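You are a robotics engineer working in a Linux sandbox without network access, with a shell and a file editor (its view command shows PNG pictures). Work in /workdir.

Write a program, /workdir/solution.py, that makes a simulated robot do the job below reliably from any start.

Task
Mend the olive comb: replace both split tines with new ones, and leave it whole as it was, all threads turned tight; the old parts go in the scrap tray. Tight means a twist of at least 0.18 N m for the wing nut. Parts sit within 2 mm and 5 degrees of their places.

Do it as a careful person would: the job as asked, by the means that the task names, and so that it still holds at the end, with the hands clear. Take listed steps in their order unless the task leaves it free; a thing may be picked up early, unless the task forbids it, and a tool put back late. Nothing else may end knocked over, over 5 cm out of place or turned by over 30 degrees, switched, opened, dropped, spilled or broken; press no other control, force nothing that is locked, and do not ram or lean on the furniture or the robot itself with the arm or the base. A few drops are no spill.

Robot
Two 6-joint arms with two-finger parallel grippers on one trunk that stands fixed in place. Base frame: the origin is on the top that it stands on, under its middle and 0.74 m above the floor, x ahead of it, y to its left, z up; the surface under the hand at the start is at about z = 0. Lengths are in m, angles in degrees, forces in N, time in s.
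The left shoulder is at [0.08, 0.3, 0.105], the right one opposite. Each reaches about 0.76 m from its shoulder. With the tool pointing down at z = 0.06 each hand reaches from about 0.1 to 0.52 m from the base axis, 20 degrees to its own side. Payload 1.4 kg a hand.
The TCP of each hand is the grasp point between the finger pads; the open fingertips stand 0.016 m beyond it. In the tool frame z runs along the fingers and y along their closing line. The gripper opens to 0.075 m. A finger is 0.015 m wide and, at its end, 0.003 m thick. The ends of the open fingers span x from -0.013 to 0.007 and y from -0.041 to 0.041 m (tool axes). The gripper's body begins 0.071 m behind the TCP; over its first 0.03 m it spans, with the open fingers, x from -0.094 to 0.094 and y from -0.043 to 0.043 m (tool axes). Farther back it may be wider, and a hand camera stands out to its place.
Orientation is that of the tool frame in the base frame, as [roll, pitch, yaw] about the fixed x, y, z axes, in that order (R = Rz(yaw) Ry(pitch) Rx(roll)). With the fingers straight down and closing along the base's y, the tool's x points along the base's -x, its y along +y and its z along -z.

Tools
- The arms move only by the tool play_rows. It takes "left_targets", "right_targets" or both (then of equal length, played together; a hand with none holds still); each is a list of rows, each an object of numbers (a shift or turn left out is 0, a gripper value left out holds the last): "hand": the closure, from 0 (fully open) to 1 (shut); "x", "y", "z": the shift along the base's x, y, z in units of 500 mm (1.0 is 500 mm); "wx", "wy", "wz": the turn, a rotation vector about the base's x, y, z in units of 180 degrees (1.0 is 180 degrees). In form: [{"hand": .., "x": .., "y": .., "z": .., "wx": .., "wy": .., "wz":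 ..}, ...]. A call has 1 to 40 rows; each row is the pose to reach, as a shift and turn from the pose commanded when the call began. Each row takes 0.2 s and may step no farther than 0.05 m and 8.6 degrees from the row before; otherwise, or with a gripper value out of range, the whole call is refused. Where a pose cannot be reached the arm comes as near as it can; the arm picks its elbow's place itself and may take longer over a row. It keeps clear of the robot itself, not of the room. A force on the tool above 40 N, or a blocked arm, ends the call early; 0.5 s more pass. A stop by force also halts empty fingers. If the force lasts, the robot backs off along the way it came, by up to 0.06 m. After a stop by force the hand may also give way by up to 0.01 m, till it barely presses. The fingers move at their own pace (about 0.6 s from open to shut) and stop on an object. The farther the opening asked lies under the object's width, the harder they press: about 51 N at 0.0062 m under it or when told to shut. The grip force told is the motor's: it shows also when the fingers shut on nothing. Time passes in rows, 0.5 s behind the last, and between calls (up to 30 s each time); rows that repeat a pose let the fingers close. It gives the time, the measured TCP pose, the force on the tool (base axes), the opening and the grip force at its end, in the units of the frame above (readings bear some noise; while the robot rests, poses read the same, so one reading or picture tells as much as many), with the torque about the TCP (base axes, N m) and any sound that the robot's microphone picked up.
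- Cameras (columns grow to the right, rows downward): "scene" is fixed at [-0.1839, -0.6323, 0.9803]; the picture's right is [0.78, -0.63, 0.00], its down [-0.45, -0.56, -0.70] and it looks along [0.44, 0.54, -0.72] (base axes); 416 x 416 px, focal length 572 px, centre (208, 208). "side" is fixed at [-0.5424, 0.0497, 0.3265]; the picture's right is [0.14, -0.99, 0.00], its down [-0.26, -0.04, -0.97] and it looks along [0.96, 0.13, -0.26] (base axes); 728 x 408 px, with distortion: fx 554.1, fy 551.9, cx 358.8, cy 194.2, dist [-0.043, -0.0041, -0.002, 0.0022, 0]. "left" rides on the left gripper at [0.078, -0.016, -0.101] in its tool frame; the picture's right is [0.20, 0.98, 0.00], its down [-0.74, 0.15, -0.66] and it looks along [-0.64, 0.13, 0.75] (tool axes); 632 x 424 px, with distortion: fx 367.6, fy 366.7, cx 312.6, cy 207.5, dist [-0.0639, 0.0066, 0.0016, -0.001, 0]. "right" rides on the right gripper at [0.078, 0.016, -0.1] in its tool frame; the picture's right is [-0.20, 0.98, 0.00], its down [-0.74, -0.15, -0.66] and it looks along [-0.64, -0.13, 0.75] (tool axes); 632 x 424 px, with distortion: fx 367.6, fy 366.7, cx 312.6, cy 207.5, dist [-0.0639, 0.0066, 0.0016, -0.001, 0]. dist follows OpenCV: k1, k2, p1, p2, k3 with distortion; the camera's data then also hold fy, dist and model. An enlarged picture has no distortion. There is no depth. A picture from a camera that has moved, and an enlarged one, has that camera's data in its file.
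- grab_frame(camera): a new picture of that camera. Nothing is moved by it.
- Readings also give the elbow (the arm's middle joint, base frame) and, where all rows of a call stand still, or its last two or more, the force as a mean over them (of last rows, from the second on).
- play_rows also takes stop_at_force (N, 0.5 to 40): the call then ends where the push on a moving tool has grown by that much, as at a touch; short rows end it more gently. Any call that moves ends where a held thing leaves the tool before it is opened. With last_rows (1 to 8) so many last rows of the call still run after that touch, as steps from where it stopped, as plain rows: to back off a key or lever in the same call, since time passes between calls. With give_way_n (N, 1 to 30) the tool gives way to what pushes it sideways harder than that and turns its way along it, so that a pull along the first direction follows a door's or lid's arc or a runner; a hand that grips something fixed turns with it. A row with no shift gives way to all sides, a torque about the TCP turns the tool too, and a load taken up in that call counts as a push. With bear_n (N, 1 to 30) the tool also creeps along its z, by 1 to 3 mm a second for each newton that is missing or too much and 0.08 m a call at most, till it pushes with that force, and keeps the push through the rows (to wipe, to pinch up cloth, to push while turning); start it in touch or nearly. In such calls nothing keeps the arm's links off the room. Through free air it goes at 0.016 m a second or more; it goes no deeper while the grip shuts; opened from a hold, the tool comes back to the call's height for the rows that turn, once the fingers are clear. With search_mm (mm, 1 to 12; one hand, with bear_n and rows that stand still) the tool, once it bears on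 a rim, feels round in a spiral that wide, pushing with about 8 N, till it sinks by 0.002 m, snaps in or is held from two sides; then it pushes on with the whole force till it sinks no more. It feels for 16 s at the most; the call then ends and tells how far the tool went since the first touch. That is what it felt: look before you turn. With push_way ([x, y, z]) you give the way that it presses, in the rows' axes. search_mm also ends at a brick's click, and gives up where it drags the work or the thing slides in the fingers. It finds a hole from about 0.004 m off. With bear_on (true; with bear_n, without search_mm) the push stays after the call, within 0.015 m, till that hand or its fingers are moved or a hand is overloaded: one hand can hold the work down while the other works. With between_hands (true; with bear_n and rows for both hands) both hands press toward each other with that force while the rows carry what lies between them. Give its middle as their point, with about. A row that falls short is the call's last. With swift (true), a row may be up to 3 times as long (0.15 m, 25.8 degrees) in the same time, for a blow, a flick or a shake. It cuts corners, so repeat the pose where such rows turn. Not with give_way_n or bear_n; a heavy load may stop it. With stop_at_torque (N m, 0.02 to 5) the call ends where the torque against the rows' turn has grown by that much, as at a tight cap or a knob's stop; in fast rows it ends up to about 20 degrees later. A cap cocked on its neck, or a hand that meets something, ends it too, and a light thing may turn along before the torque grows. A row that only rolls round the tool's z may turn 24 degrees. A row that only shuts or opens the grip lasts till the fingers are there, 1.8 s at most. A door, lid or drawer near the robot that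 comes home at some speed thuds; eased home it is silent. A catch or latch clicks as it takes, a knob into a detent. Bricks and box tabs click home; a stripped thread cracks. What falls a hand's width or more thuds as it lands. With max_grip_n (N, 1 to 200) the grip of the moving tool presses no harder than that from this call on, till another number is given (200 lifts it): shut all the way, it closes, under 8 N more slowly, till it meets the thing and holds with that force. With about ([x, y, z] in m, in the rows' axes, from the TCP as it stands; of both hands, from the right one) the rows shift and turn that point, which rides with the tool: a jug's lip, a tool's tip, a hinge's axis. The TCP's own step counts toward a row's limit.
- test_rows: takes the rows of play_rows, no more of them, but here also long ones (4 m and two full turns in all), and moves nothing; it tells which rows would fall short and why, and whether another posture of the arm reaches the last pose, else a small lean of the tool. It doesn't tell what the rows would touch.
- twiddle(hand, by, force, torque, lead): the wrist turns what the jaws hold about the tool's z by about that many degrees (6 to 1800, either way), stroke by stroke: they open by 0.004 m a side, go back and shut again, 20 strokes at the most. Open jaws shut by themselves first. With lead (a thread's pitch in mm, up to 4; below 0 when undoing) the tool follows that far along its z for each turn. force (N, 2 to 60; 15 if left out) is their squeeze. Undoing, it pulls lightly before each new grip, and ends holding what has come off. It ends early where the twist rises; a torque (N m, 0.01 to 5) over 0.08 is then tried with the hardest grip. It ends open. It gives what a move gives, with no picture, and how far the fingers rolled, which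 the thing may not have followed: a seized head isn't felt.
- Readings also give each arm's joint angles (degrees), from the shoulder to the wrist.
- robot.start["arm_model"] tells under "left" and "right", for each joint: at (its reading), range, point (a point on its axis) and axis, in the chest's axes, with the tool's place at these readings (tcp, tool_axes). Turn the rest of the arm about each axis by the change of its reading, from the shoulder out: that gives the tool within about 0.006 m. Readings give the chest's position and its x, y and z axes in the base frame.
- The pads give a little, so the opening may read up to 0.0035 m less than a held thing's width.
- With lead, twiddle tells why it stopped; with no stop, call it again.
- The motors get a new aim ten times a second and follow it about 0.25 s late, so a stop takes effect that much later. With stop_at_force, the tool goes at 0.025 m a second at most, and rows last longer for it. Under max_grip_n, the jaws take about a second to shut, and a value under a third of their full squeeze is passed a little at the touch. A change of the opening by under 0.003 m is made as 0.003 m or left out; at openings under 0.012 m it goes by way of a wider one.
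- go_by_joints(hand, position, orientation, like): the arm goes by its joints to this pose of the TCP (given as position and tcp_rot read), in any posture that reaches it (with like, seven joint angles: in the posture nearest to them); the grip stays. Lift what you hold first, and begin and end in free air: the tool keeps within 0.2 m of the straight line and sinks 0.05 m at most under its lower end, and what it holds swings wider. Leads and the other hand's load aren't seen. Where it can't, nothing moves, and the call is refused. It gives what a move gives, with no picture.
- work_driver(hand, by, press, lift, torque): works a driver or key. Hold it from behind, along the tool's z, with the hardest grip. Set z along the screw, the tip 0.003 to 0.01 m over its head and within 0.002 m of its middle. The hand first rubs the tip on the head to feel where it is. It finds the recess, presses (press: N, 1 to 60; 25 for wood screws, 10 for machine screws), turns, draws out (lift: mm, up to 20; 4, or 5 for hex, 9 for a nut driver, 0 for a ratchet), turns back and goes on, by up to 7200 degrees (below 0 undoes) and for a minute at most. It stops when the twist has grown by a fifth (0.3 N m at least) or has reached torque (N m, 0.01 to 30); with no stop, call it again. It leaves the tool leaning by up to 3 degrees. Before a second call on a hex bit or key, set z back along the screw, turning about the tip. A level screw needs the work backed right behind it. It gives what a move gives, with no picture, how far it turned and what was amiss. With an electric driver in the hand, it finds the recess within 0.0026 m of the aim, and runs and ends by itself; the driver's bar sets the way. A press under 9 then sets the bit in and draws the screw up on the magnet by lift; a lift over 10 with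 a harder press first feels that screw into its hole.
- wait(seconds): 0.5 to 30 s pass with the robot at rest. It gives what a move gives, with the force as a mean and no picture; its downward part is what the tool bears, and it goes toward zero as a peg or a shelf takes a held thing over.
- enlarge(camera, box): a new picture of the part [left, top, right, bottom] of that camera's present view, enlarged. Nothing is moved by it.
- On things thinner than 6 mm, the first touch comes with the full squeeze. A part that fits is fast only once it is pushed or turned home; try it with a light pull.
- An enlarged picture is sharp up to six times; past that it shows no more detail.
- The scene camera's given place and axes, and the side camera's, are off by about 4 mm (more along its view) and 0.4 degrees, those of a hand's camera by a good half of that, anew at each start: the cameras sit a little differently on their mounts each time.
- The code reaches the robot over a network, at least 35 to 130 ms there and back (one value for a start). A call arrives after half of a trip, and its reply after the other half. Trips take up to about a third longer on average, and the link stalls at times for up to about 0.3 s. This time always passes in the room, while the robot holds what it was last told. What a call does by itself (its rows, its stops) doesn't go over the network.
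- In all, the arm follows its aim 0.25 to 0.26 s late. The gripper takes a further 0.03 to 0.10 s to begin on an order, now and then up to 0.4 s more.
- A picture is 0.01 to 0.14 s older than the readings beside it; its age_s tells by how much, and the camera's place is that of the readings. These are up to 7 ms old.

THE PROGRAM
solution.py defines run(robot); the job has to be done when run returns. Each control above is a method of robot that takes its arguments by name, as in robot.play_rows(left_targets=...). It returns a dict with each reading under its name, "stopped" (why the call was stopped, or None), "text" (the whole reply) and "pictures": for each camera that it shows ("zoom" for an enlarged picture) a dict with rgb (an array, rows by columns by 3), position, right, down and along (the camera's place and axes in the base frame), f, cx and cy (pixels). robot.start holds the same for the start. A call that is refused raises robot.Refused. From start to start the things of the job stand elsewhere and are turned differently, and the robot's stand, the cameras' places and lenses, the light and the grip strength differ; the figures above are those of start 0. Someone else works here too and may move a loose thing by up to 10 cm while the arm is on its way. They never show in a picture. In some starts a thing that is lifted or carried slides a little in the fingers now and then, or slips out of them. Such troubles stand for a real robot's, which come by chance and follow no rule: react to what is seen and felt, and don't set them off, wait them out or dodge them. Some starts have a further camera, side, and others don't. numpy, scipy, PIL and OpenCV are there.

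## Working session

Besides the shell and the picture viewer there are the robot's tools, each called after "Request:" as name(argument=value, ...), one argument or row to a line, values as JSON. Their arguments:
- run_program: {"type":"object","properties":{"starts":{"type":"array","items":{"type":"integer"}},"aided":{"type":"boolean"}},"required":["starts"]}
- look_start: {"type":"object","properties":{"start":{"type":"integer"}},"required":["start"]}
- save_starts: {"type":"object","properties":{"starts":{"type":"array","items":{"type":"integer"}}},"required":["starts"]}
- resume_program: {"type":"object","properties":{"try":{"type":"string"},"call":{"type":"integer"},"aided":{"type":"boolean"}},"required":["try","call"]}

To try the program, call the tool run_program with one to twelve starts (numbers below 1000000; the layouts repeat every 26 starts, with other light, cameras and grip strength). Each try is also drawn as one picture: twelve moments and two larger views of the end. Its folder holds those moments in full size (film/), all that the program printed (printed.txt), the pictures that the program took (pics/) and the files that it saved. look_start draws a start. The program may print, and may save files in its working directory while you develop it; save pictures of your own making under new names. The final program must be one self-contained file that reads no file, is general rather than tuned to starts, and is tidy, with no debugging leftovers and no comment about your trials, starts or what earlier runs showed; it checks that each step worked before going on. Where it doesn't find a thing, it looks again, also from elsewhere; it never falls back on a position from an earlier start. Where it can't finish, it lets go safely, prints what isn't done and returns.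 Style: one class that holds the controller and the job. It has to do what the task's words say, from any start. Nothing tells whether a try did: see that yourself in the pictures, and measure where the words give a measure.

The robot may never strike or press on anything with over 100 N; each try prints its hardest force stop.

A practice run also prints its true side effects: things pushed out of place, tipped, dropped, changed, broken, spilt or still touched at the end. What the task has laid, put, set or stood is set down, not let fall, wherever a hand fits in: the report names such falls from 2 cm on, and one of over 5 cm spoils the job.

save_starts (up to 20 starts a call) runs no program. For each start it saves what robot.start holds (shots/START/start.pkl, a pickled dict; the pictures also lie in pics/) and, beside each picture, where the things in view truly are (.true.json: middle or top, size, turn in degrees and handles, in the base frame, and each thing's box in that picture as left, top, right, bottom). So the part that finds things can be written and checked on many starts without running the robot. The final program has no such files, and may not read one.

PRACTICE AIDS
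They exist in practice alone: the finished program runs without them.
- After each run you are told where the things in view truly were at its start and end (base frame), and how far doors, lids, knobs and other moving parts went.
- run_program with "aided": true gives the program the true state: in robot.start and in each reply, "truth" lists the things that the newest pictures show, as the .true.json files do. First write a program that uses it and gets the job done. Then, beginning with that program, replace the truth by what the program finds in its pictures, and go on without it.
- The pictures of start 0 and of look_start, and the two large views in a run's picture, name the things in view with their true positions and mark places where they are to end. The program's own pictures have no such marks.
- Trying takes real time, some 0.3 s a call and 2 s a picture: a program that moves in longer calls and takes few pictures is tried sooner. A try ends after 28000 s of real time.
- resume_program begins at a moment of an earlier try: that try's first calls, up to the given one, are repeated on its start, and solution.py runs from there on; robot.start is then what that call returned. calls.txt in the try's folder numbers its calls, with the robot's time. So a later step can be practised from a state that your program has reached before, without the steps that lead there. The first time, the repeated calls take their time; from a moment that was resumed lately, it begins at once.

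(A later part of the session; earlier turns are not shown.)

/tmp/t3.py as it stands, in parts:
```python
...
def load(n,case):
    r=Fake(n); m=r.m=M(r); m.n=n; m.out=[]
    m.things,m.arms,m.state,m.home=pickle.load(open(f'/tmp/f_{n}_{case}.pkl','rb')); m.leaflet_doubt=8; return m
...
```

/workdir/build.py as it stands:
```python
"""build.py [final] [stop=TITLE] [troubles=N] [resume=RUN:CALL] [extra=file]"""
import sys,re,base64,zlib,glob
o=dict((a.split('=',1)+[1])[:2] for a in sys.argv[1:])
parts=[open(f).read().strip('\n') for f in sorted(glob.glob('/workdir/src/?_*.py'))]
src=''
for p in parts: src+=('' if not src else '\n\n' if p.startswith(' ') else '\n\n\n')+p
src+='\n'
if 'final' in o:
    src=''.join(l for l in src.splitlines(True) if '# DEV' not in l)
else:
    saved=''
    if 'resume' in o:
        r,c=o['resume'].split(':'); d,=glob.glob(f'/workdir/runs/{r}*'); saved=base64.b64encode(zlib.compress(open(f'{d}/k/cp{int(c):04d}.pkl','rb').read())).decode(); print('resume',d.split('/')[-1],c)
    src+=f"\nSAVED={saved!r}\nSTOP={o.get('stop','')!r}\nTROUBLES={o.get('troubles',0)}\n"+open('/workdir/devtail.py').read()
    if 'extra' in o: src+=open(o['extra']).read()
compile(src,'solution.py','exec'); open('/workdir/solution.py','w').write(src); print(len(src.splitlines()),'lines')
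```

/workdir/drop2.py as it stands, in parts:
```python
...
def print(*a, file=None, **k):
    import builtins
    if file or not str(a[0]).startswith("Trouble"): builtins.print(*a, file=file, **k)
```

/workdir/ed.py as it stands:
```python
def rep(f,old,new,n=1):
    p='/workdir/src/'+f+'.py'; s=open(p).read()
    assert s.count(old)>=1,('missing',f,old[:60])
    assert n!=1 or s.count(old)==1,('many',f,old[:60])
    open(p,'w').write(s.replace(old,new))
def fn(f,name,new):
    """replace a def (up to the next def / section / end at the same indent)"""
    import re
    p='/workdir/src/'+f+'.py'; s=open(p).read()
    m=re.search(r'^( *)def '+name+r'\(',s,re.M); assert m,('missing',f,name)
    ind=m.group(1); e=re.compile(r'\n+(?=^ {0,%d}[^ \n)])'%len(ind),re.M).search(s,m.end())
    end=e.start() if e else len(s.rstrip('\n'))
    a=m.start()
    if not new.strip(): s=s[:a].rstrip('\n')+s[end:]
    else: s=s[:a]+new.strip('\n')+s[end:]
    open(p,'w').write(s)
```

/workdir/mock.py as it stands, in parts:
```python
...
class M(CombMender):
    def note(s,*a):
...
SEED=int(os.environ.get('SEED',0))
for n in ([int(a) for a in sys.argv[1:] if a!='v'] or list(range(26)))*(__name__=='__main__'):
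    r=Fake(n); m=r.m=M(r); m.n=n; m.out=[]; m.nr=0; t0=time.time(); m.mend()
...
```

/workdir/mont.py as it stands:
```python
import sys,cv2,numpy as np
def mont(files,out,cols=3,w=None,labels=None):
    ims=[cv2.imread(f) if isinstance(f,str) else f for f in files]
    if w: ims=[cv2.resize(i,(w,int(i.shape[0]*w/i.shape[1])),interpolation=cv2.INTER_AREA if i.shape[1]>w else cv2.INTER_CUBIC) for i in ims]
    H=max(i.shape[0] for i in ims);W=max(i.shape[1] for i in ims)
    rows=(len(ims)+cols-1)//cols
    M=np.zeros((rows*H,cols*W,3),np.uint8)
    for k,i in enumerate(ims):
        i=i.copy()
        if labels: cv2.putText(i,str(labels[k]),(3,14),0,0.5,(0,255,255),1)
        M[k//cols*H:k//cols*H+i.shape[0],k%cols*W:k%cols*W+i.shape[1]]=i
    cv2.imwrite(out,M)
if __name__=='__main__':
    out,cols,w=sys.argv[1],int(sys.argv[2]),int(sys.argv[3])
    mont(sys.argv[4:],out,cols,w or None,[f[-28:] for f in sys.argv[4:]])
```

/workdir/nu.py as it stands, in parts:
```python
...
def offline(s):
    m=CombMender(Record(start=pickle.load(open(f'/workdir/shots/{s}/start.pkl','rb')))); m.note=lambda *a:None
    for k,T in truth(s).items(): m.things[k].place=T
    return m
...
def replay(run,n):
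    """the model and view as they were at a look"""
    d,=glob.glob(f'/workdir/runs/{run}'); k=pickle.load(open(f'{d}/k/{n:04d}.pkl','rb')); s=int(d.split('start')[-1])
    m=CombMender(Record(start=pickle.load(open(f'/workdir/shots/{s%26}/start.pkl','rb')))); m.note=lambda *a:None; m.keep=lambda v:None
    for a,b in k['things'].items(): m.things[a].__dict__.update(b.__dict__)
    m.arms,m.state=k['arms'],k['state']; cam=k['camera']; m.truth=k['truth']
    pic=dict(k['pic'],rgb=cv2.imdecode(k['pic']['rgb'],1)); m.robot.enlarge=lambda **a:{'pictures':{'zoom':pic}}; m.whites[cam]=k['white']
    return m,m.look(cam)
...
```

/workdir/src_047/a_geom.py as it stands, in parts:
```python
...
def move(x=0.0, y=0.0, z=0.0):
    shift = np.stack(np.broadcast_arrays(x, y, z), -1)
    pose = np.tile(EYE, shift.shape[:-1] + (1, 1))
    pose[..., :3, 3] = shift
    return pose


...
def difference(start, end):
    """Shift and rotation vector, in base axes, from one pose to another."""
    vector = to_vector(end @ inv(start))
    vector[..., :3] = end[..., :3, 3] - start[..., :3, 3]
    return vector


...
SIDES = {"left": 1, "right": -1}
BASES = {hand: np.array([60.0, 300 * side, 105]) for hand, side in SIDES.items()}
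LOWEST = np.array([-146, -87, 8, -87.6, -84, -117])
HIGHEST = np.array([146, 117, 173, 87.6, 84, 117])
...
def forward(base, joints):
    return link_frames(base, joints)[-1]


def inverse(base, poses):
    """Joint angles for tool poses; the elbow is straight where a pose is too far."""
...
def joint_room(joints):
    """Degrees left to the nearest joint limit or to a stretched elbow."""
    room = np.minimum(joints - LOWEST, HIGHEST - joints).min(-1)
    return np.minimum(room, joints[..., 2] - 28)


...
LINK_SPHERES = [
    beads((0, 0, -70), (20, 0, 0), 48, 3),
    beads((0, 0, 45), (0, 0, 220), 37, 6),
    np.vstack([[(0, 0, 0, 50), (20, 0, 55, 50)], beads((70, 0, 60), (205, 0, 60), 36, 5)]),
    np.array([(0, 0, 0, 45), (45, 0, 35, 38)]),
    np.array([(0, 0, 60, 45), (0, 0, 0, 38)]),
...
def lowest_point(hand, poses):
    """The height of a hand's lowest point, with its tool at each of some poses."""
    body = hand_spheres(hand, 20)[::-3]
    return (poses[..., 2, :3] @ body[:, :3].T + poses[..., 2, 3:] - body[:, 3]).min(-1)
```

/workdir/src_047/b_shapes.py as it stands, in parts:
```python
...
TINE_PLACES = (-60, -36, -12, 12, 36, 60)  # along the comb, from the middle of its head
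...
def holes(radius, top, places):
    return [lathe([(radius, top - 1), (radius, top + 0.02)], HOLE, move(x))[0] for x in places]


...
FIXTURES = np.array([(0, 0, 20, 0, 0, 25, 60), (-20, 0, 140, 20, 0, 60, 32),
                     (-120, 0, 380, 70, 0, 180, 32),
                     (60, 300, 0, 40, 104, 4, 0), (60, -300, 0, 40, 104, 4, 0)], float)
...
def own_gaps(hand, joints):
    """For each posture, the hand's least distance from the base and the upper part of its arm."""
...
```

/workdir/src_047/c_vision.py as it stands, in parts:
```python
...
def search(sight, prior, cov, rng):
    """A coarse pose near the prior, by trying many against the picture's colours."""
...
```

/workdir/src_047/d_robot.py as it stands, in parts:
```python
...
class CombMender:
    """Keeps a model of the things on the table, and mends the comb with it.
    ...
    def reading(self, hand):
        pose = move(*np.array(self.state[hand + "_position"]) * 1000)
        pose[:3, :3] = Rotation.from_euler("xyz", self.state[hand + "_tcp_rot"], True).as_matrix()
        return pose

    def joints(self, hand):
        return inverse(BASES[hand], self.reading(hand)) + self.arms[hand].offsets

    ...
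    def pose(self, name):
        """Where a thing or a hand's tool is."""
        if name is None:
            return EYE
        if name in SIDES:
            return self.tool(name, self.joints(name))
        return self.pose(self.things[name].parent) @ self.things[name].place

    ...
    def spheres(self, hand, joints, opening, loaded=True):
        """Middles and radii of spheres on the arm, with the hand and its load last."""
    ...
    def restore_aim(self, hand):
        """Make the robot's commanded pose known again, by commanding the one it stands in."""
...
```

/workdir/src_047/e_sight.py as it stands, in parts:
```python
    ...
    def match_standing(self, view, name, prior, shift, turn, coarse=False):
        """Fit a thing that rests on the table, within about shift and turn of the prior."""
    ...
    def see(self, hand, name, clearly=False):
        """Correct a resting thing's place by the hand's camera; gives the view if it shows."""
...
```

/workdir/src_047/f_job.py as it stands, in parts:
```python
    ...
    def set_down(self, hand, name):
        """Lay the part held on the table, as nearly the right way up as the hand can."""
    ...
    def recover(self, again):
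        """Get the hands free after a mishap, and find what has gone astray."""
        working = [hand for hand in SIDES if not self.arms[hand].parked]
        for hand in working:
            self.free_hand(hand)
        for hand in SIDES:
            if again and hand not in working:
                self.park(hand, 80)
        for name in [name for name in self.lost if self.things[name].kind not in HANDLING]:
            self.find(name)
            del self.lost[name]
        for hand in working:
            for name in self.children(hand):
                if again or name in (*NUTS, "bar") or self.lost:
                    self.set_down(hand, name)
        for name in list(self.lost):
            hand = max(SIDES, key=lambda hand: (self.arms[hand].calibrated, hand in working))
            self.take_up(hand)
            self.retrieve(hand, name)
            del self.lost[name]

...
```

```bash
cd /workdir && sed -n '/===== scrap split/,$p' runs/047_start632/log.txt | cut -c1-190 | head -30; python3 - <<'E'
import pickle
C=pickle.load(open('/workdir/runs/047_start632/calls.pkl','rb'))
print(type(C),len(C),type(C[0]), [type(x) for x in C[-1]] if isinstance(C[-1],(list,tuple)) else C[-1].keys())
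E
sed -n 1,60p devtail.py | cut -c1-220
```

```text
213 383 ===== scrap split tine 2 cpu 51
213 383 pick tine 2 left cost 6.9 rank 0
215 388 match left comb q 0.78 n 189 [-0.7  2.   1.5  0.6  0.1  0.2] False
215 388 match left comb q 0.37 n 213 [-1.1 -0.9 -0.2 -0.  -0.   1.4] False
215 388 match left comb q 0.33 n 166 [ 1.6  0.3  0.5 -0.1 -0.2 -1.2] False
221 395 closed on tine 2 10.4
223 397 closed on tine 2 10.4
223 397 put tine 2 lean 78 cost 2.6
225 401 match left tine 2 q 0.46 n 115 [-0.3 -0.5  0.6 -0.1  0.4 -0. ] False
225 401 match left tine 2 q 0.39 n 123 [-5.3 -0.7 -2.5 -0.1 11.4 -0.1] True
226 401 match left tray q 0.54 n 112 [-0.2  3.5  2.5  0.3 -0.  -1. ] False
226 401 match left tray q 0.53 n 112 [-0.1  3.5  2.6  0.2 -0.  -1. ] True
228 403 match left tray q 0.54 n 168 [ 2.5  4.   3.4  0.2 -0.7 -1.2] False
228 403 match left tray q 0.53 n 168 [ 2.5  4.1  3.4  0.2 -0.7 -1.2] True
230 408 match left tray q 0.72 n 196 [-1.1  5.6  0.9  0.7  0.3  0.8] False
232 414 match left tine 2 q 0.49 n 115 [-0.4 -0.7  0.6 -0.2  0.6  0. ] False
232 414 match left tine 2 q 0.40 n 119 [-5.6 -1.  -2.6 -0.4 11.8 -0. ] True
233 415 closed on tine 2 10.4
234 417 TEXT None time_s: 416.7 | left_position: [0.1788, -0.1458, 0.0363] | left_tcp_rot: [158.6, -26.6, 19.2] | left_ft_force: [-0.1, 3.8, 2.0] | left_ft_torque: [0.05, 0.18, 0.04] | left_
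234 417 TROUBLE RuntimeError: the left arm comes too near the robot's body ['insist', 'scrap', 'lay_down', 'slide', 'follow', 'play', 'command', 'send']
235 417 TROUBLE Refused: it found no way there; nothing moved ['insist', 'recover', 'free_hand', 'grips', 'grip', 'restore_aim', 'call', 'call', '_answer']
236 418 closed on tine 2 10.4
237 418 TEXT None time_s: 418.5 | left_position: [0.1789, -0.1457, 0.0366] | left_tcp_rot: [158.6, -26.5, 19.2] | left_ft_force: [0.8, 2.2, -0.2] | left_ft_torque: [0.0, 0.08, -0.01] | left_
237 418 TROUBLE RuntimeError: the left arm comes too near the robot's body ['insist', 'recover', 'free_hand', 'rise', 'slide', 'follow', 'play', 'command', 'send']
238 418 TROUBLE Refused: it found no way there; nothing moved ['insist', 'recover', 'free_hand', 'grips', 'grip', 'restore_aim', 'call', 'call', '_answer']
239 420 closed on tine 2 10.4
240 420 TEXT None time_s: 420.5 | left_position: [0.1789, -0.1457, 0.0365] | left_tcp_rot: [158.6, -26.5, 19.2] | left_ft_force: [0.5, 3.3, 1.0] | left_ft_torque: [-0.04, 0.11, -0.04] | left
240 420 TROUBLE RuntimeError: the left arm comes too near the robot's body ['insist', 'recover', 'free_hand', 'rise', 'slide', 'follow', 'play', 'command', 'send']
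241 420 TROUBLE Refused: it found no way there; nothing moved ['insist', 'recover', 'free_hand', 'grips', 'grip', 'restore_aim', 'call', 'call', '_answer']
242 422 closed on tine 2 10.4
<class 'list'> 250 <class 'tuple'> [<class 'int'>, <class 'str'>, <class 'dict'>, <class 'dict'>]

import pickle, os, time, base64, zlib, traceback
class Counted:
    def __init__(s, robot, n):
        s.robot, s.n, s.start, s.Refused, s.t, s.last, s.log = robot, n, robot.start, robot.Refused, robot.start["time_s"], None, []
    def __getattr__(s, k):
        def call(**a):
            s.n += 1
            r = s.last = getattr(s.robot, k)(**a); s.t = r.get("time_s", s.t)
            s.log.append((s.n, k, a, {q: v for q, v in r.items() if q != "pictures"}))
            if r.get("stopped") or any(w in r.get("text", "") for w in ("leant", "sound", "thud", "out of reach", "left the")):
                s.dev.note("TEXT", r.get("stopped"), r["text"][:200].replace("\n", " | "))
            return r
        return call
class Dev(CombMender):
    KEEP = ("things", "arms", "lenses", "whites", "orange", "split", "lost", "home", "leaflet_doubt", "free_space", "rng")
    def __init__(s, robot):
        s.logf = open("log.txt", "w"); os.makedirs("k", exist_ok=True); s.view = None; s.skip = None; s.cpu = time.process_time()
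        np.set_printoptions(precision=2, suppress=True, linewidth=200)
        saved = pickle.loads(zlib.decompress(base64.b64decode(SAVED))) if SAVED else None
        robot = Counted(robot, saved["n"] if saved else 0); robot.dev = s
        if saved:
            now = robot.start; robot.start = dict(now, pictures=saved["lenses"])
        CombMender.__init__(s, robot)
        if saved:
            for k, t in saved["things"].items():
                t.__dict__.update(dict(s.things[k].__dict__, **t.__dict__))
                pass
            for h, a in saved["arms"].items(): a.__dict__.update(dict(s.arms[h].__dict__, **a.__dict__))
            saved["lost"] = dict.fromkeys(saved["lost"]) if isinstance(saved["lost"], set) else saved["lost"]; saved["troubles"] = 0
            s.skip = saved.pop("title"); saved.pop("n"); s.__dict__.update(saved)
    def note(s, *a):
        print("%d %.0f" % (s.robot.n, s.robot.t), *a, file=s.logf, flush=True)
    def tamper(s,hand,seat,trim): return seat
    def flush(s):
        v = s.view
        if v is not None:
            im = np.clip(v.image[..., ::-1], 0, 255).astype(np.uint8)
            for P, w in getattr(v, "marks", [])[-2:]:
                for p, t in zip(P * 16, w):
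                    cv2.circle(im, (int(p[0]), int(p[1])), 14, (255, 255, 0) if t > .4 else (255, 0, 255), -1, cv2.LINE_AA, 4)
            cv2.imwrite("k/%04d.jpg" % v.n, im)
    def keep(s, view):
        s.flush(); s.view = view; view.n = s.robot.n
        pic = s.robot.last["pictures"]["zoom"]
        pickle.dump(dict(things=s.things, arms=s.arms, state={k: v for k, v in s.state.items() if k != "pictures"}, camera=view.camera, white=view.white, truth=s.robot.last.get("truth"),
                         pic=dict(pic, rgb=cv2.imencode(".jpg", pic["rgb"], [1, 97, cv2.IMWRITE_JPEG_SAMPLING_FACTOR, cv2.IMWRITE_JPEG_SAMPLING_FACTOR_444])[1])), open("k/%04d.pkl" % view.n, "wb"))
    def checkpoint(s, title):
        if s.skip:
            if s.skip != title:
                return True
            s.skip = None
        s.note("=====", title, "cpu %.0f" % (time.process_time() - s.cpu))
        d = {k: v for k, v in s.__dict__.items() if k not in ("robot", "state", "logf", "view", "skip", "cpu")}
        d["lenses"] = {k: dict(v, rgb=v["rgb"] * 0) for k, v in s.lenses.items()}
        pickle.dump(dict(d, title=title, n=s.robot.n), open("k/cp%04d.pkl" % s.robot.n, "wb"))
        if STOP and title.startswith(STOP):
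            raise KeyboardInterrupt
    def trouble(s):
        s.note("TROUBLE", traceback.format_exc().strip().split("\n")[-1], [l.split()[-1] for l in traceback.format_exc().split("\n") if ", in " in l])
```

```bash
cd /workdir && python3 - <<'E'
from nu import *
C={c[0]:c for c in pickle.load(open('/workdir/runs/047_start632/calls.pkl','rb'))}
for n in (234,237):
    print([l for l in C[n][3]['text'].split('\n') if 'reach' in l or 'meet' in l or 'left_joint' in l or 'left_elbow' in l], len(C[n][2]['left_targets']))
# all 'meet the robot' events so far
for f in sorted(glob.glob('runs/0[34]*/calls.pkl')):
    L=pickle.load(open(f,'rb')); k=0
    for c in L:
        t=c[3].get('text','')
        if 'meet the robot' in t and k<1:
            k+=1; h='left' if 'left_targets' in c[2] else 'right'; m=Record(state=c[3]); q=inverse(BASES[h],CombMender.reading(m,h))
            print(f[5:-10],c[0],h,q.round(),own_gaps(h,q[None]).round(),[l for l in t.split('\n') if 'meet' in l][0][:110])
E
sed -n '/^def own_gaps/,/^$/p' src/*.py; grep -n -A3 "^POLE\|^FIXTURES\|^LINK_SPHERES\|^OWN\|^CAPS" src/*.py | cut -c1-150
```

```text
['left_joint angles: [90.5, 35.2, 0.0, 90.4, 40.7, 121.0, -79.3]', 'left_elbow: [0.059, 0.128, 0.3211]', "left hand out of reach, approached as far as the arm can: row 5 (row 5: the arm would meet the robot's body; short by 0.003 m and 0.0 degrees)"] 6
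['left_joint angles: [90.5, 35.1, 0.0, 90.4, 40.7, 121.0, -79.3]', 'left_elbow: [0.059, 0.128, 0.3211]', "left hand out of reach, approached as far as the arm can: row 1 (row 1: the arm would meet the robot's body; short by 0.008 m and 1.0 degrees)"] 10
034_start71 61 right [136. -11. 148.  72. -63. -45.] [30.] right hand out of reach, approached as far as the arm can: row 5 (row 5: the arm would meet the robot's body; 
034_start96 52 left [ 47. -21. 135.  43.  -6.  15.] [20.] left hand out of reach, approached as far as the arm can: row 9 (row 9: the arm would meet the robot's body; s
035_start101 56 right [ 80.  27.  83.  54. -13.  46.] [30.] right hand out of reach, approached as far as the arm can: row 7 (row 7: the arm would meet the robot's body; 
035_start103 134 left [-15. -15. 132.  49.  -4.  15.] [21.] left hand out of reach, approached as far as the arm can: row 8 (row 8: the arm would meet the robot's body; s
035_start71 623 right [ 85.  37.  67.  68.   7. -63.] [30.] right hand out of reach, approached as far as the arm can: row 1 (row 1: the arm would meet the robot's body; 
036_start111 109 left [-30. -14. 132.  50.  -2.  12.] [22.] left hand out of reach, approached as far as the arm can: row 8 (row 8: the arm would meet the robot's body; s
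037_start101 52 right [ 80.  27.  83.  55. -13.  46.] [30.] right hand out of reach, approached as far as the arm can: row 7 (row 7: the arm would meet the robot's body; 
037_start111 367 left [-35. -14. 140.  45.   9.   1.] [-4.] left hand out of reach, approached as far as the arm can: row 4 (row 4: the arm would meet the robot's body; s
037_start71 526 right [ 77. -40. 155.  28. -15.  25.] [27.] right hand out of reach, approached as far as the arm can: row 4 (row 4: the arm would meet the robot's body; 
038_start231 56 right [ 80.  28.  83.  54. -13.  44.] [30.] right hand out of reach, approached as far as the arm can: row 7 (row 7: the arm would meet the robot's body; 
047_start632 234 left [-91.  35.  90.  41.  31.  79.] [30.] left hand out of reach, approached as far as the arm can: row 5 (row 5: the arm would meet the robot's body; s
047_start647 642 right [ 81.  49.  47.  76.   3. -30.] [30.] right hand out of reach, approached as far as the arm can: row 3 (row 3: the arm would meet the robot's body; 
def own_gaps(hand, joints):
    """For each posture, the hand's least distance from the base and the upper part of its arm."""
    frames, least = link_frames(BASES[hand], joints), np.full(len(joints), float(FAR))
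    body = hand_spheres(hand, 20)
    body = body[body[:, 3] > 2]
    for frame, boxes in zip(frames, OWN_BOXES):
        lower_gaps(least, numbered(apply(inv(frame) @ frames[-1], body[:, :3]), body[:, 3]), boxes)
    return least

src/a_geom.py:259:LINK_SPHERES = [
src/a_geom.py-260-    beads((0, 0, -70), (20, 0, 0), 48, 3),
src/a_geom.py-261-    beads((0, 0, 45), (0, 0, 220), 37, 6),
src/a_geom.py-262-    np.vstack([[(0, 0, 0, 50), (20, 0, 55, 50)], beads((70, 0, 60), (205, 0, 60), 36, 5)]),
--
src/b_shapes.py:160:POLE = np.vstack([beads((0, 0, 5), (0, 0, 45), 64, 2), beads((0, 0, 90), (-380, 0, 900), 42, 22)])
src/b_shapes.py:161:FIXTURES = np.array([(0, 0, 20, 0, 0, 25, 60), (-20, 0, 140, 20, 0, 60, 32),
src/b_shapes.py-162-                     (-120, 0, 380, 70, 0, 180, 32),
src/b_shapes.py-163-                     (60, 300, 0, 40, 104, 4, 0), (60, -300, 0, 40, 104, 4, 0)], float)
src/b_shapes.py-164-LOAD_SPACE = np.array([(0, 0, 55, 125, 20, 55, 0)])  # holds all that the comb or the block carries
src/b_shapes.py:165:OWN_BOXES = [np.array([(8, 0, -50, 8, 0, 50, 46)]), np.array([(0, 0, 132, 0, 0, 132, 36)])]
src/b_shapes.py-166-
src/b_shapes.py-167-
src/b_shapes.py-168-def near_boxes(spheres, boxes):
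```

```bash
cd /workdir && ls runs/047_start626/k | grep jpg | awk -F. '$1>=326 && $1<=384' | tr '\n' ' '; python3 mont.py v/a.png 3 520 runs/047_start626/k/0{328,330,332,345,350,351}.jpg; sed -n '/def along_row/,/def sits/p' src/e_sight.py; grep "pick bar" runs/047_start626/log.txt
```

```text
0326.jpg 0328.jpg 0330.jpg 0332.jpg 0342.jpg 0343.jpg 0345.jpg 0347.jpg 0350.jpg 0351.jpg 0353.jpg 0358.jpg 0366.jpg 0372.jpg 0373.jpg 0375.jpg 0377.jpg 0380.jpg 0381.jpg     def along_row(self, view, name, found):
        """The match, or a better one by whole steps along a row of like tines or holes."""
        step = TINE_PLACES[1] - TINE_PLACES[0]
        for prior in found.pose @ move([-step, step]):
            rival = self.match_standing(view, name, prior, 4, 3)
            if rival.count > 0.7 * found.count and rival.quality > found.quality + 0.025:
                self.note("ALIAS", name)  # DEV
                return self.along_row(view, name, rival)
        return found

    def lose(self, name):
        self.lost[name] = self.pose(name)
        raise RuntimeError(f"the {name} is not where it was")

    def see_held(self, hand):
        """Measure how the part held sits in the fingers; tells whether it could be made out."""
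        name, = self.children(hand)
        view, pose = self.look_at(hand, name), self.pose(name)
        nip, is_nut = inv(self.things[name].place) @ NIP, self.things[name].kind == "nut"
        cov = spread((1.5, 0.5, 1.5), (1.5, 2, 6 if is_nut else 1), nip)
        found = self.match(view, name, pose, cov)
        if found.quality < 0.62:
            turned = pose @ spin("z", [-24, -12, 12, 24]) if is_nut else ()
            slipped = cov + spread((5, 0, 5), (0, 10, 0), nip)
            found = best_of([found, self.match(view, name, pose, slipped, True)]
                            + [self.match(view, name, prior, cov) for prior in turned])
        if found.good:
            self.attach(name, hand, found.pose)
        return found.good

    def nut_on_stud(self, view, name):
        """Measure the direction of a nut's wings and its height; tells whether it is there."""
        pose, cov = self.pose(name), spread((0.3, 0.3, 1), (0.3, 0.3, 10))
        found = self.match(view, name, pose, cov)
        if found.quality < 0.6:
            found = best_of([self.match(view, name, pose @ spin("z", yaw), cov)
                             for yaw in range(0, 180, 20)])
        if found.good:
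            old, new = self.things[name].place, inv(self.pose("comb")) @ found.pose
            height = np.clip(0.7 * old[2, 3] + 0.3 * new[2, 3], NUT_SEAT - 1, STUD_TOP)
            self.things[name].place = move(old[0, 3], 0, height) @ spin("z", yaw_of(new))
            self.note("height %.2f seen %.2f" % (old[2, 3], new[2, 3]))  # DEV
        return found.good

    def sits(self, hand, name):
212 356 pick bar left cost 9.8 rank 5
326 494 pick bar left cost 9.0 rank 5
364 536 pick bar left cost 9.1 rank 5
391 565 pick bar left cost 9.7 rank 5
423 602 pick bar left cost 10.0 rank 5
448 627 pick bar left cost 12.5 rank 5
477 659 pick bar left cost 10.3 rank 5
509 694 pick bar left cost 12.0 rank 5
536 724 pick bar left cost 11.3 rank 5
570 760 pick bar left cost 13.3 rank 5
```

View /workdir/v/a.png

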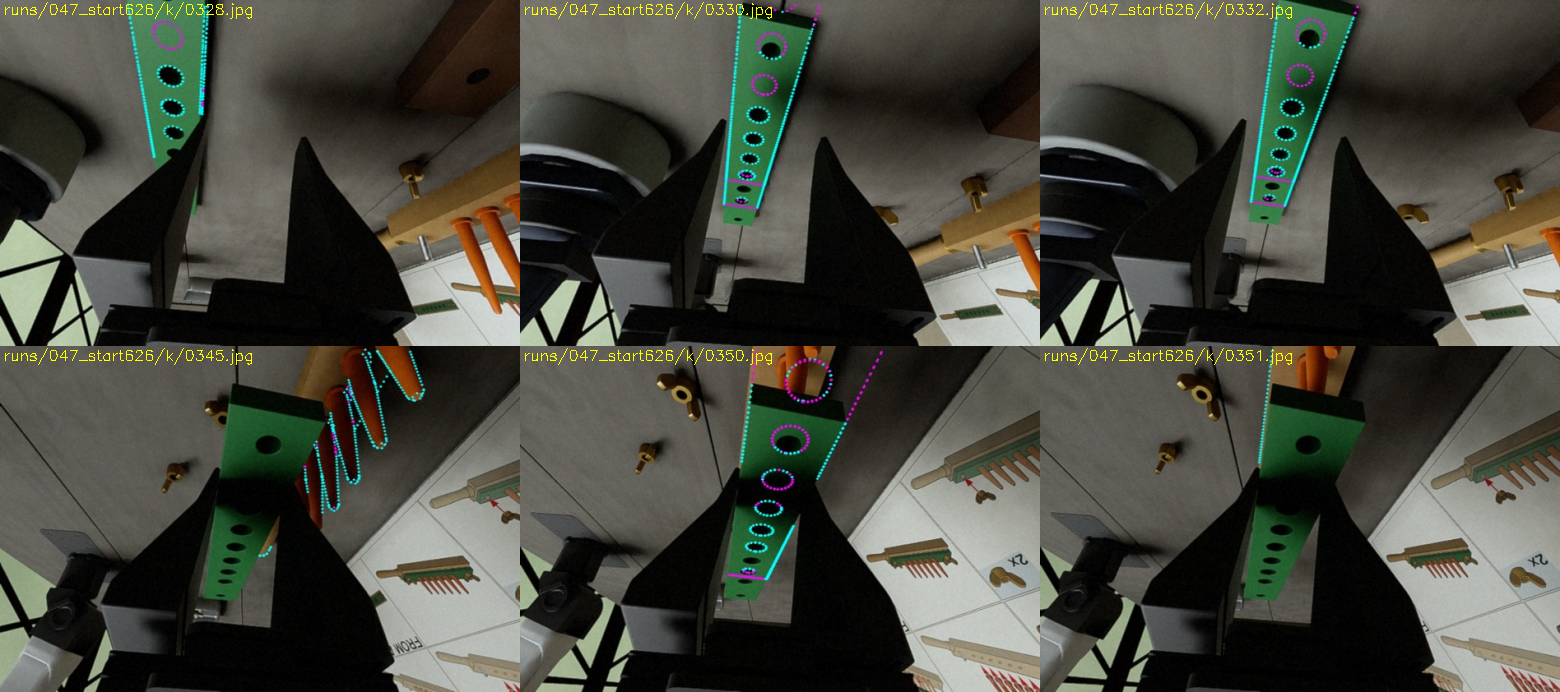

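```bash
cd /workdir && python3 - <<'E'
from ed import *
fn('e_sight','along_row','''
    def along_row(self, view, name, found):
        """The match, or a better one by whole steps along a row of like tines or holes."""
        best, step = found, TINE_PLACES[1] - TINE_PLACES[0]
        for way in (-step, step):
            for prior in found.pose @ move(way * np.arange(1, 6)):
                rival = self.match_standing(view, name, prior, 4, 3)
                if rival.quality < 0.7 * found.quality:
                    break
                if rival.count > 0.6 * found.count and rival.quality > best.quality + 0.025:
                    self.note("ALIAS", name)  # DEV
                    best = rival
        return best
''')
E
cat > talias.py <<'E'
from nu import *
import re
for n in (328,330,332,366):
    m,v=replay('047_start626',n); L=[]; m.note=lambda *a:L.append(a[3] if a[0]=='match' else a[0]); P=m.pose('bar'); m.see('left','bar'); print(n,(inv(P)@m.pose('bar'))[:2,3],*[l.replace('q ','').replace(' n ','/') for l in L])
# regression: bar seen on the table in good runs, with the prior displaced
g=np.random.default_rng(0); bad=tot=0
for f in sorted(glob.glob('runs/04[27]*/log.txt')):
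    if '626' in f or '632' in f: continue
    t=open(f).read().split('===== fit the bar')[1].split('closed on')[0]; n=int(re.findall(r'^(\d+) \d+ match \w+ bar',t,re.M)[-1]); run=f.split('/')[1]
    m,v=replay(run,n); m.see(v.camera,'bar'); T=m.pose('bar'); o=[]
    for dx in (-72,-48,48,72):
        m.things['bar'].place=T@move(dx+g.normal(0,3),g.normal(0,3))
        try: m.see(v.camera,'bar'); o.append(int((inv(T)@m.pose('bar'))[0,3]))
        except RuntimeError: o.append('lost')
    tot+=4; bad+=sum(x=='lost' or abs(x)>6 for x in o)
    if any(x=='lost' or abs(x)>6 for x in o): print(run,o)
print(bad,'of',tot)
E
OMP_NUM_THREADS=1 timeout 570 python3 talias.py
```

```text
328 [ 62.31 -46.44] 0.06/240 0.70/169 0.70/169 0.65/161 0.59/148 0.65/124 0.55/83 0.69/161 0.69/153 0.78/125 ALIAS 0.65/127 0.50/106
330 [81.38 -6.47] 0.50/241 0.63/244 0.61/227 0.58/201 0.56/179 0.57/144 0.55/102 0.65/257 ALIAS 0.68/256 ALIAS 0.81/278 ALIAS 0.61/255 0.56/234
332 [71.86 -0.24] 0.65/240 0.64/219 0.60/194 0.59/169 0.61/133 0.59/90 0.67/255 0.71/251 ALIAS 0.80/269 ALIAS 0.62/262 0.57/242
366 [72.58 -0.97] 0.65/243 0.63/221 0.61/195 0.57/163 0.60/130 0.60/86 0.66/259 0.70/252 ALIAS 0.81/264 ALIAS 0.62/265 0.56/243
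0 of 88
```

```bash
cd /workdir && python3 - <<'E'
from ed import *
rep('f_job','''                    self.set_down(hand, name)
        for name in list(self.lost):''','''                    self.set_down(hand, name)
                if again:  # it may have been misjudged, so it is looked for afresh
                    self.lost[name] = self.pose(name)
        for name in list(self.lost):''')
E
cat > probe_body.py <<'E'

def run(robot):
    import re
    m = CombMender(robot); g = np.random.default_rng(int(abs(robot.start["left_position"][0]) * 1e4)); out = []
    for hand, side in SIDES.items():
        m.restore_aim(hand); aim = m.arms[hand].aim; q0 = m.joints(hand); count = 0
        while count < 220:
            q = g.uniform(LOWEST + 4, HIGHEST - 4); q[0] = -side * 40; q[4] *= 0.6
            T = forward(BASES[hand], q)
            if not (20 < T[2, 3] < 330 and T[2, 2] < -0.3 and joint_room(q) > 3 and own_gaps(hand, q[None])[0] > 25 and lowest_point(hand, T) > 10): continue
            sweep = np.tile(q, (36, 1)); sweep[:, 0] = -side * (40 + 2 * np.arange(36))
            way = np.vstack([q0 + np.array([[.2], [.4], [.6], [.8]]) * (q - q0), sweep])
            steps = difference(aim, forward(BASES[hand], way)) / [500, 500, 500, 180, 180, 180]
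            rows = [dict(zip(("x", "y", "z", "wx", "wy", "wz"), s.tolist())) for s in steps]; count += 1
            try: out.append((hand, way, robot.test_rows(**{hand + "_targets": rows})["text"]))
            except robot.Refused as e: out.append((hand, way, "REFUSED " + str(e)))
    pickle.dump(out, open("body.pkl", "wb"))
E
python3 build.py extra=probe_body.py
```

```text
2591 lines
```

Request:
run_program(
  starts=[632],
)

```text
start 632: the program ran to its end; ended at 71 s after 442 calls; force stops 0; side effects: none; picture: runs/048_start632/film.png
truly, at the start (base frame, m): olive comb middle [0.363, 0.114, 0.026], turned -154.0 degrees; tine middle [0.469, 0.165, 0.058], turned -154.0 degrees; tine middle [0.594, 0.417, 0.054], turned -135.0 degrees; tine middle [0.426, 0.144, 0.058], turned -154.0 degrees; tine middle [0.404, 0.134, 0.058], turned -154.0 degrees; tine middle [0.559, 0.382, 0.054], turned -135.0 degrees; tine middle [0.361, 0.113, 0.058], turned -154.0 degrees; keeper bar middle [0.415, 0.139, 0.036], turned -154.0 degrees; wing nut middle [0.51, 0.185, 0.053], turned -154.0 degrees; wing nut middle [0.32, 0.094, 0.053], turned -154.0 degrees; split tine middle [0.447, 0.155, 0.058], turned -154.0 degrees; split tine middle [0.382, 0.124, 0.058], turned -154.0 degrees; scrap tray top [0.195, -0.143, 0.004], turned -129.0 degrees; scrap tray middle [0.195, -0.143, 0.014], turned -129.0 degrees; leaflet middle [0.609, 0.044, 0.133], turned -141.0 degrees
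truly, at the end (base frame, m): olive comb middle [0.363, 0.114, 0.026], turned -154.0 degrees; tine middle [0.469, 0.165, 0.058], turned -154.0 degrees; tine middle [0.594, 0.417, 0.054], turned -135.0 degrees; tine middle [0.426, 0.144, 0.058], turned -154.0 degrees; tine middle [0.404, 0.134, 0.058], turned -154.0 degrees; tine middle [0.559, 0.382, 0.054], turned -135.0 degrees; tine middle [0.361, 0.113, 0.058], turned -154.0 degrees; keeper bar middle [0.415, 0.139, 0.036], turned -154.0 degrees; wing nut middle [0.51, 0.185, 0.053], turned -154.0 degrees; wing nut middle [0.32, 0.094, 0.053], turned -154.0 degrees; split tine middle [0.447, 0.155, 0.058], turned -154.0 degrees; split tine middle [0.382, 0.124, 0.058], turned -154.0 degrees; scrap tray top [0.195, -0.143, 0.004], turned -129.0 degrees; scrap tray middle [0.195, -0.143, 0.014], turned -129.0 degrees; leaflet middle [0.609, 0.044, 0.133], turned -141.0 degrees
```

```bash
cd /workdir && cat > tbody.py <<'E'
from nu import *
import re,collections
D=pickle.load(open('runs/048_start632/body.pkl','rb'))
if __name__=='__main__':
    print(collections.Counter(re.sub(r'[-\d.]+','#',t)[:60] for _,_,t in D).most_common(4))
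    print(D[0][2][:700]); print(D[5][2][:500])
E
python3 tbody.py
```

```text
[('left hand would fall short: row #, #, #, #, #, #, #, #, #, #', 122), ('right hand would fall short: row #, #, #, #, #, #, #, #, #, ', 110), ('every row is in reach', 76), ('right hand would fall short: row #, #, #, #, #, # (row #: th', 11)]
every row is in reach
left hand would fall short: row 22, 23, 24, 25, 26, 27, 28, 29, 30, 31, 32, 33, 34, 35, 36, 37, 38, 39, 40 (row 22: the arm would meet the robot's body; short by 0.01 m and 1.0 degrees; no clear posture reaches the last pose from here)
```

```bash
cd /workdir && cat > tbody2.py <<'E'
from tbody import *
m=offline(8)
E=[]  # (hand, last good q, first bad q or None)
for h,way,t in D:
    r=re.search(r'\(row (\d+): the arm would meet the robot',t)
    if t.startswith('every'): E.append((h,way[4:],None))
    elif r and int(r.group(1))>6: k=int(r.group(1))-1; E.append((h,way[4:k],way[k]))
B=[e for e in E if e[2] is not None]
def fix(h,q,F):
    P,r=m.spheres(h,q,75); b=len(LINK_SPHERES[0]); P,r=P[:,b:],r[b:]
    d=norm((np.abs(P[:,:,None]-F[:,:3])-F[:,3:6]).clip(0),axis=-1)-F[:,6]-r[:,None]
    return d
if __name__=='__main__':
    print(len(D),len(E),len(B))
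    g=np.array([fix(h,q[None],FIXTURES[:3]).min() for h,_,q in B]); print('my gap at first bad',np.percentile(g,[0,10,25,50,75,90,100]).round())
    print('q1 at first bad',np.percentile([abs(q[0]) for _,_,q in B],[0,5,10,25,50,75,90,100]))
    # free-space profile: least distance from the z axis of arm surface in good postures, by height
    for part,sl in (('links',slice(3,sum(map(len,LINK_SPHERES)))),('hand',slice(sum(map(len,LINK_SPHERES)),None))):
        S=[]
        for h,good,_ in E:
            P,r=m.spheres(h,good,75); S.append(np.c_[P[:,sl].reshape(-1,3),np.tile(r[sl],len(P))])
        S=np.vstack(S); print(part)
        for z in range(0,520,40):
            s=S[(abs(S[:,2]-z-20)<20)]
            if len(s):
                f=s[abs(s[:,1])<25]
                print(' z',z+20,'radial %.0f'%(np.hypot(s[:,0],s[:,1])-s[:,3]).min(),'front x %.0f'%((f[:,0]-f[:,3]).min() if len(f) else 999),end=';')
        print()
    for (h,_,q),x in sorted(zip(B,g),key=lambda e:-e[1])[:14]:
        P,r=m.spheres(h,q,75); i=(np.hypot(P[:,0],P[:,1])-r).argmin(); print(h,q.round(),round(x),i,P[i].round(),r[i].round())
    print([len(x) for x in LINK_SPHERES])
E
python3 tbody2.py
```

```text
440 281 205
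my gap at first bad [-72. -53. -42. -30. -21.  -8. 100.]
q1 at first bad [ 62.   72.   76.   84.   94.  102.  107.2 110. ]
links
 z 100 radial 19 front x 19; z 140 radial -17 front x -17; z 180 radial -11 front x -25; z 220 radial -20 front x -25; z 260 radial -40 front x -60; z 300 radial -34 front x -62; z 340 radial -36 front x -68; z 380 radial -41 front x -79; z 420 radial -41 front x -99; z 460 radial -41 front x -103; z 500 radial -38 front x -101;
hand
 z 20 radial 50 front x 45; z 60 radial 23 front x 18; z 100 radial -2 front x -148; z 140 radial -10 front x -128; z 180 radial -10 front x -28; z 220 radial -19 front x -44; z 260 radial -18 front x -59; z 300 radial -20 front x -182; z 340 radial -16 front x -111; z 380 radial -9 front x -227; z 420 radial -24 front x -194; z 460 radial 31 front x 174;
left [-74.  32.  96.  11. -22. -86.] 100 10 [118.  97. 359.] 50.0
left [-70. -27. 154.  53.  33.  47.] 96 18 [126. 120. 166.] 45.0
right [ 76.  46.  61.  69.  42. -96.] 88 10 [120. -60. 333.] 50.0
right [ 88. -61. 149.  59.   6. -90.] 83 345 [  12. -121.  181.] 6.0
right [74. 54. 47. 69. 25. 52.] 75 10 [133. -45. 309.] 50.0
right [ 78.  28. 111. -11.  37. -80.] 62 13 [118. -28. 275.] 36.0
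left [-96. -37. 149.  59. -47.  82.] 51 18 [ 41. 120. 217.] 45.0
right [ 90.  41.  82.  41. -39. -82.] 42 12 [ 60.  11. 301.] 36.0
left [-90.  27.  85.  44.  27. -55.] 41 13 [ 60.   9. 342.] 36.0
right [  68.  -35.  150.   55.   37. -110.] 34 345 [ 20. -95. 153.] 6.0
right [ 84.  22. 125. -38.   5. -46.] 15 16 [ 92.   1. 180.] 45.0
left [-94.  26. 100.  25.   9.  68.] 13 14 [ 38. -10. 290.] 36.0
right [ 96.  47.  51.  81.  -3. -68.] 12 11 [ 29.  -9. 333.] 36.0
left [-104.  -42.  140.   47.   -7.   75.] 7 166 [ 20.  34. 131.] 0.0
[3, 6, 7, 2, 2, 2]
```

```bash
cd /workdir && cat > tbody3.py <<'E'
from tbody2 import *
for h,way,t in D:
    r=re.search(r'\(row (\d+): the arm would meet the robot',t)
    if r and int(r.group(1))>6:
        k=int(r.group(1))-1; g=fix(h,way[k][None],FIXTURES[:3]).min()
        if g>10: print(h,way[k].round(),round(g),t.split('short: ')[1].split('(')[0][:40],re.findall(r'short by [\d.]+',t))
E
python3 tbody3.py
```

```text
left [-74.  32.  96.  11. -22. -86.] 100 row 22, 23, 24, 25, 26, 27, 28, 29, 30,  ['short by 0.01']
left [-90.  27.  85.  44.  27. -55.] 41 row 30, 31, 32, 33, 34, 35, 36, 37, 38,  ['short by 0.005']
left [-96. -37. 149.  59. -47.  82.] 51 row 33  ['short by 0.005']
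left [-70. -27. 154.  53.  33.  47.] 96 row 20, 21, 22, 23, 24, 25, 26, 27, 28,  ['short by 0.004']
left [-94.  26. 100.  25.   9.  68.] 13 row 32, 33, 34, 35, 36, 37, 38, 39, 40  ['short by 0.013']
right [74. 54. 47. 69. 25. 52.] 75 row 22, 23, 24, 25, 26, 27, 28, 29, 30,  ['short by 0.017']
right [ 90.  41.  82.  41. -39. -82.] 42 row 30, 31, 32, 33, 34, 35, 36, 37, 38,  ['short by 0.004']
right [ 88. -61. 149.  59.   6. -90.] 83 row 29  ['short by 0.005']
right [ 84.  22. 125. -38.   5. -46.] 15 row 27, 28, 29, 30, 31, 32, 33, 34, 35,  ['short by 0.01']
right [ 96.  47.  51.  81.  -3. -68.] 12 row 33, 34, 35, 36, 37, 38, 39, 40  ['short by 0.016']
right [ 76.  46.  61.  69.  42. -96.] 88 row 23, 24, 25, 26, 27, 28, 29, 30, 31,  ['short by 0.012']
right [ 78.  28. 111. -11.  37. -80.] 62 row 24, 25, 26, 27, 28, 29, 30, 31, 32,  ['short by 0.014']
right [  68.  -35.  150.   55.   37. -110.] 34 row 19, 21, 22, 23, 24, 25, 26, 27, 28,  ['short by 0.006']
```

```bash
cd /workdir && cat > solution.py <<'E'
import numpy as np
def run(robot):
    g=np.random.default_rng(0)
    def ok(*steps): return "meet" not in robot.test_rows(left_targets=[dict(zip(("x","y","z","wx","wy","wz"),(np.array(s)/[500,500,500,180,180,180]).tolist())) for s in steps])["text"]
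    print(robot.start["text"][-150:])
    print("up",[(z,int(ok([0,0,z,0,0,0]))) for z in (-3,-1,1,2,4,6,8,12,20,30,45)])
    for a in range(6): print("axis",a,[int(ok(np.eye(6)[a]*s)) for s in (-8,-4,-2,-1,1,2,4,8)])
    for size in (1,2,4,8):
        R=[np.r_[g.normal(0,size,2),size,g.normal(0,size/3,3)] for _ in range(25)]
        print("size",size,"step",np.mean([ok(r) for r in R]),"then rise",np.mean([ok(*[r+[0,0,z,0,0,0] for z in (0,6,18,30,42,54,66,78,90)]) for r in R]))
E
```

```text
(no output)
```

Request:
resume_program(
  try="047_start632",
  call=234,
)

```text
start 632: the program ran to its end; ended at 456 s after 259 calls; force stops 0; side effects: comb split is still touched; comb scrap is still touched; picture: runs/049_start632/film.png
truly, at the start (base frame, m): olive comb middle [0.363, 0.114, 0.026], turned -154.0 degrees; tine middle [0.469, 0.165, 0.058], turned -154.0 degrees; tine middle [0.594, 0.417, 0.054], turned -135.0 degrees; tine middle [0.426, 0.144, 0.058], turned -154.0 degrees; tine middle [0.404, 0.134, 0.058], turned -154.0 degrees; tine middle [0.559, 0.382, 0.054], turned -135.0 degrees; tine middle [0.361, 0.113, 0.058], turned -154.0 degrees; keeper bar middle [0.415, 0.139, 0.036], turned -154.0 degrees; wing nut middle [0.51, 0.185, 0.053], turned -154.0 degrees; wing nut middle [0.32, 0.094, 0.053], turned -154.0 degrees; split tine middle [0.447, 0.155, 0.058], turned -154.0 degrees; split tine middle [0.382, 0.124, 0.058], turned -154.0 degrees; scrap tray top [0.195, -0.143, 0.004], turned -129.0 degrees; scrap tray middle [0.195, -0.143, 0.014], turned -129.0 degrees; leaflet middle [0.609, 0.044, 0.133], turned -141.0 degrees
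truly, at the end (base frame, m): olive comb middle [0.344, 0.125, 0.026], turned -143.0 degrees; tine middle [0.438, 0.195, 0.058], turned -143.0 degrees; tine middle [0.594, 0.417, 0.054], turned -135.0 degrees; tine middle [0.4, 0.167, 0.058], turned -144.0 degrees; tine middle [0.381, 0.152, 0.058], turned -143.0 degrees; tine middle [0.559, 0.382, 0.054], turned -135.0 degrees; tine middle [0.342, 0.124, 0.058], turned -143.0 degrees; keeper bar middle [0.155, 0.161, 0.006], turned 63.0 degrees; wing nut middle [0.319, 0.227, 0.011], turned -140.0 degrees; wing nut middle [0.389, 0.29, 0.011], turned 157.0 degrees; split tine middle [0.188, -0.145, 0.019], turned 73.0 degrees; split tine middle [0.361, 0.138, 0.058], turned -143.0 degrees; scrap tray top [0.195, -0.143, 0.004], turned -129.0 degrees; scrap tray middle [0.195, -0.143, 0.014], turned -129.0 degrees
allow a turn about the tool's z of: [30.0, 0.0]
chest position: [0.0001, -0.0, 0.1051]
chest axes: [[1.0, 0.0, 0.0], [0.0, 1.0, 0.0], [0.0, 0.0, 1.0]]
up [(-3, 1), (-1, 1), (1, 1), (2, 1), (4, 1), (6, 1), (8, 1), (12, 1), (20, 1), (30, 1), (45, 1)]
axis 0 [0, 1, 1, 1, 1, 1, 1, 1]
axis 1 [0, 0, 1, 1, 1, 1, 1, 1]
axis 2 [0, 1, 1, 1, 1, 1, 1, 1]
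axis 3 [1, 1, 1, 1, 1, 1, 0, 0]
axis 4 [0, 0, 1, 1, 1, 1, 1, 1]
axis 5 [1, 1, 1, 1, 1, 1, 0, 0]
size 1 step 1.0 then rise 0.76
size 2 step 0.68 then rise 0.44
size 4 step 0.4 then rise 0.36
size 8 step 0.36 then rise 0.36
```

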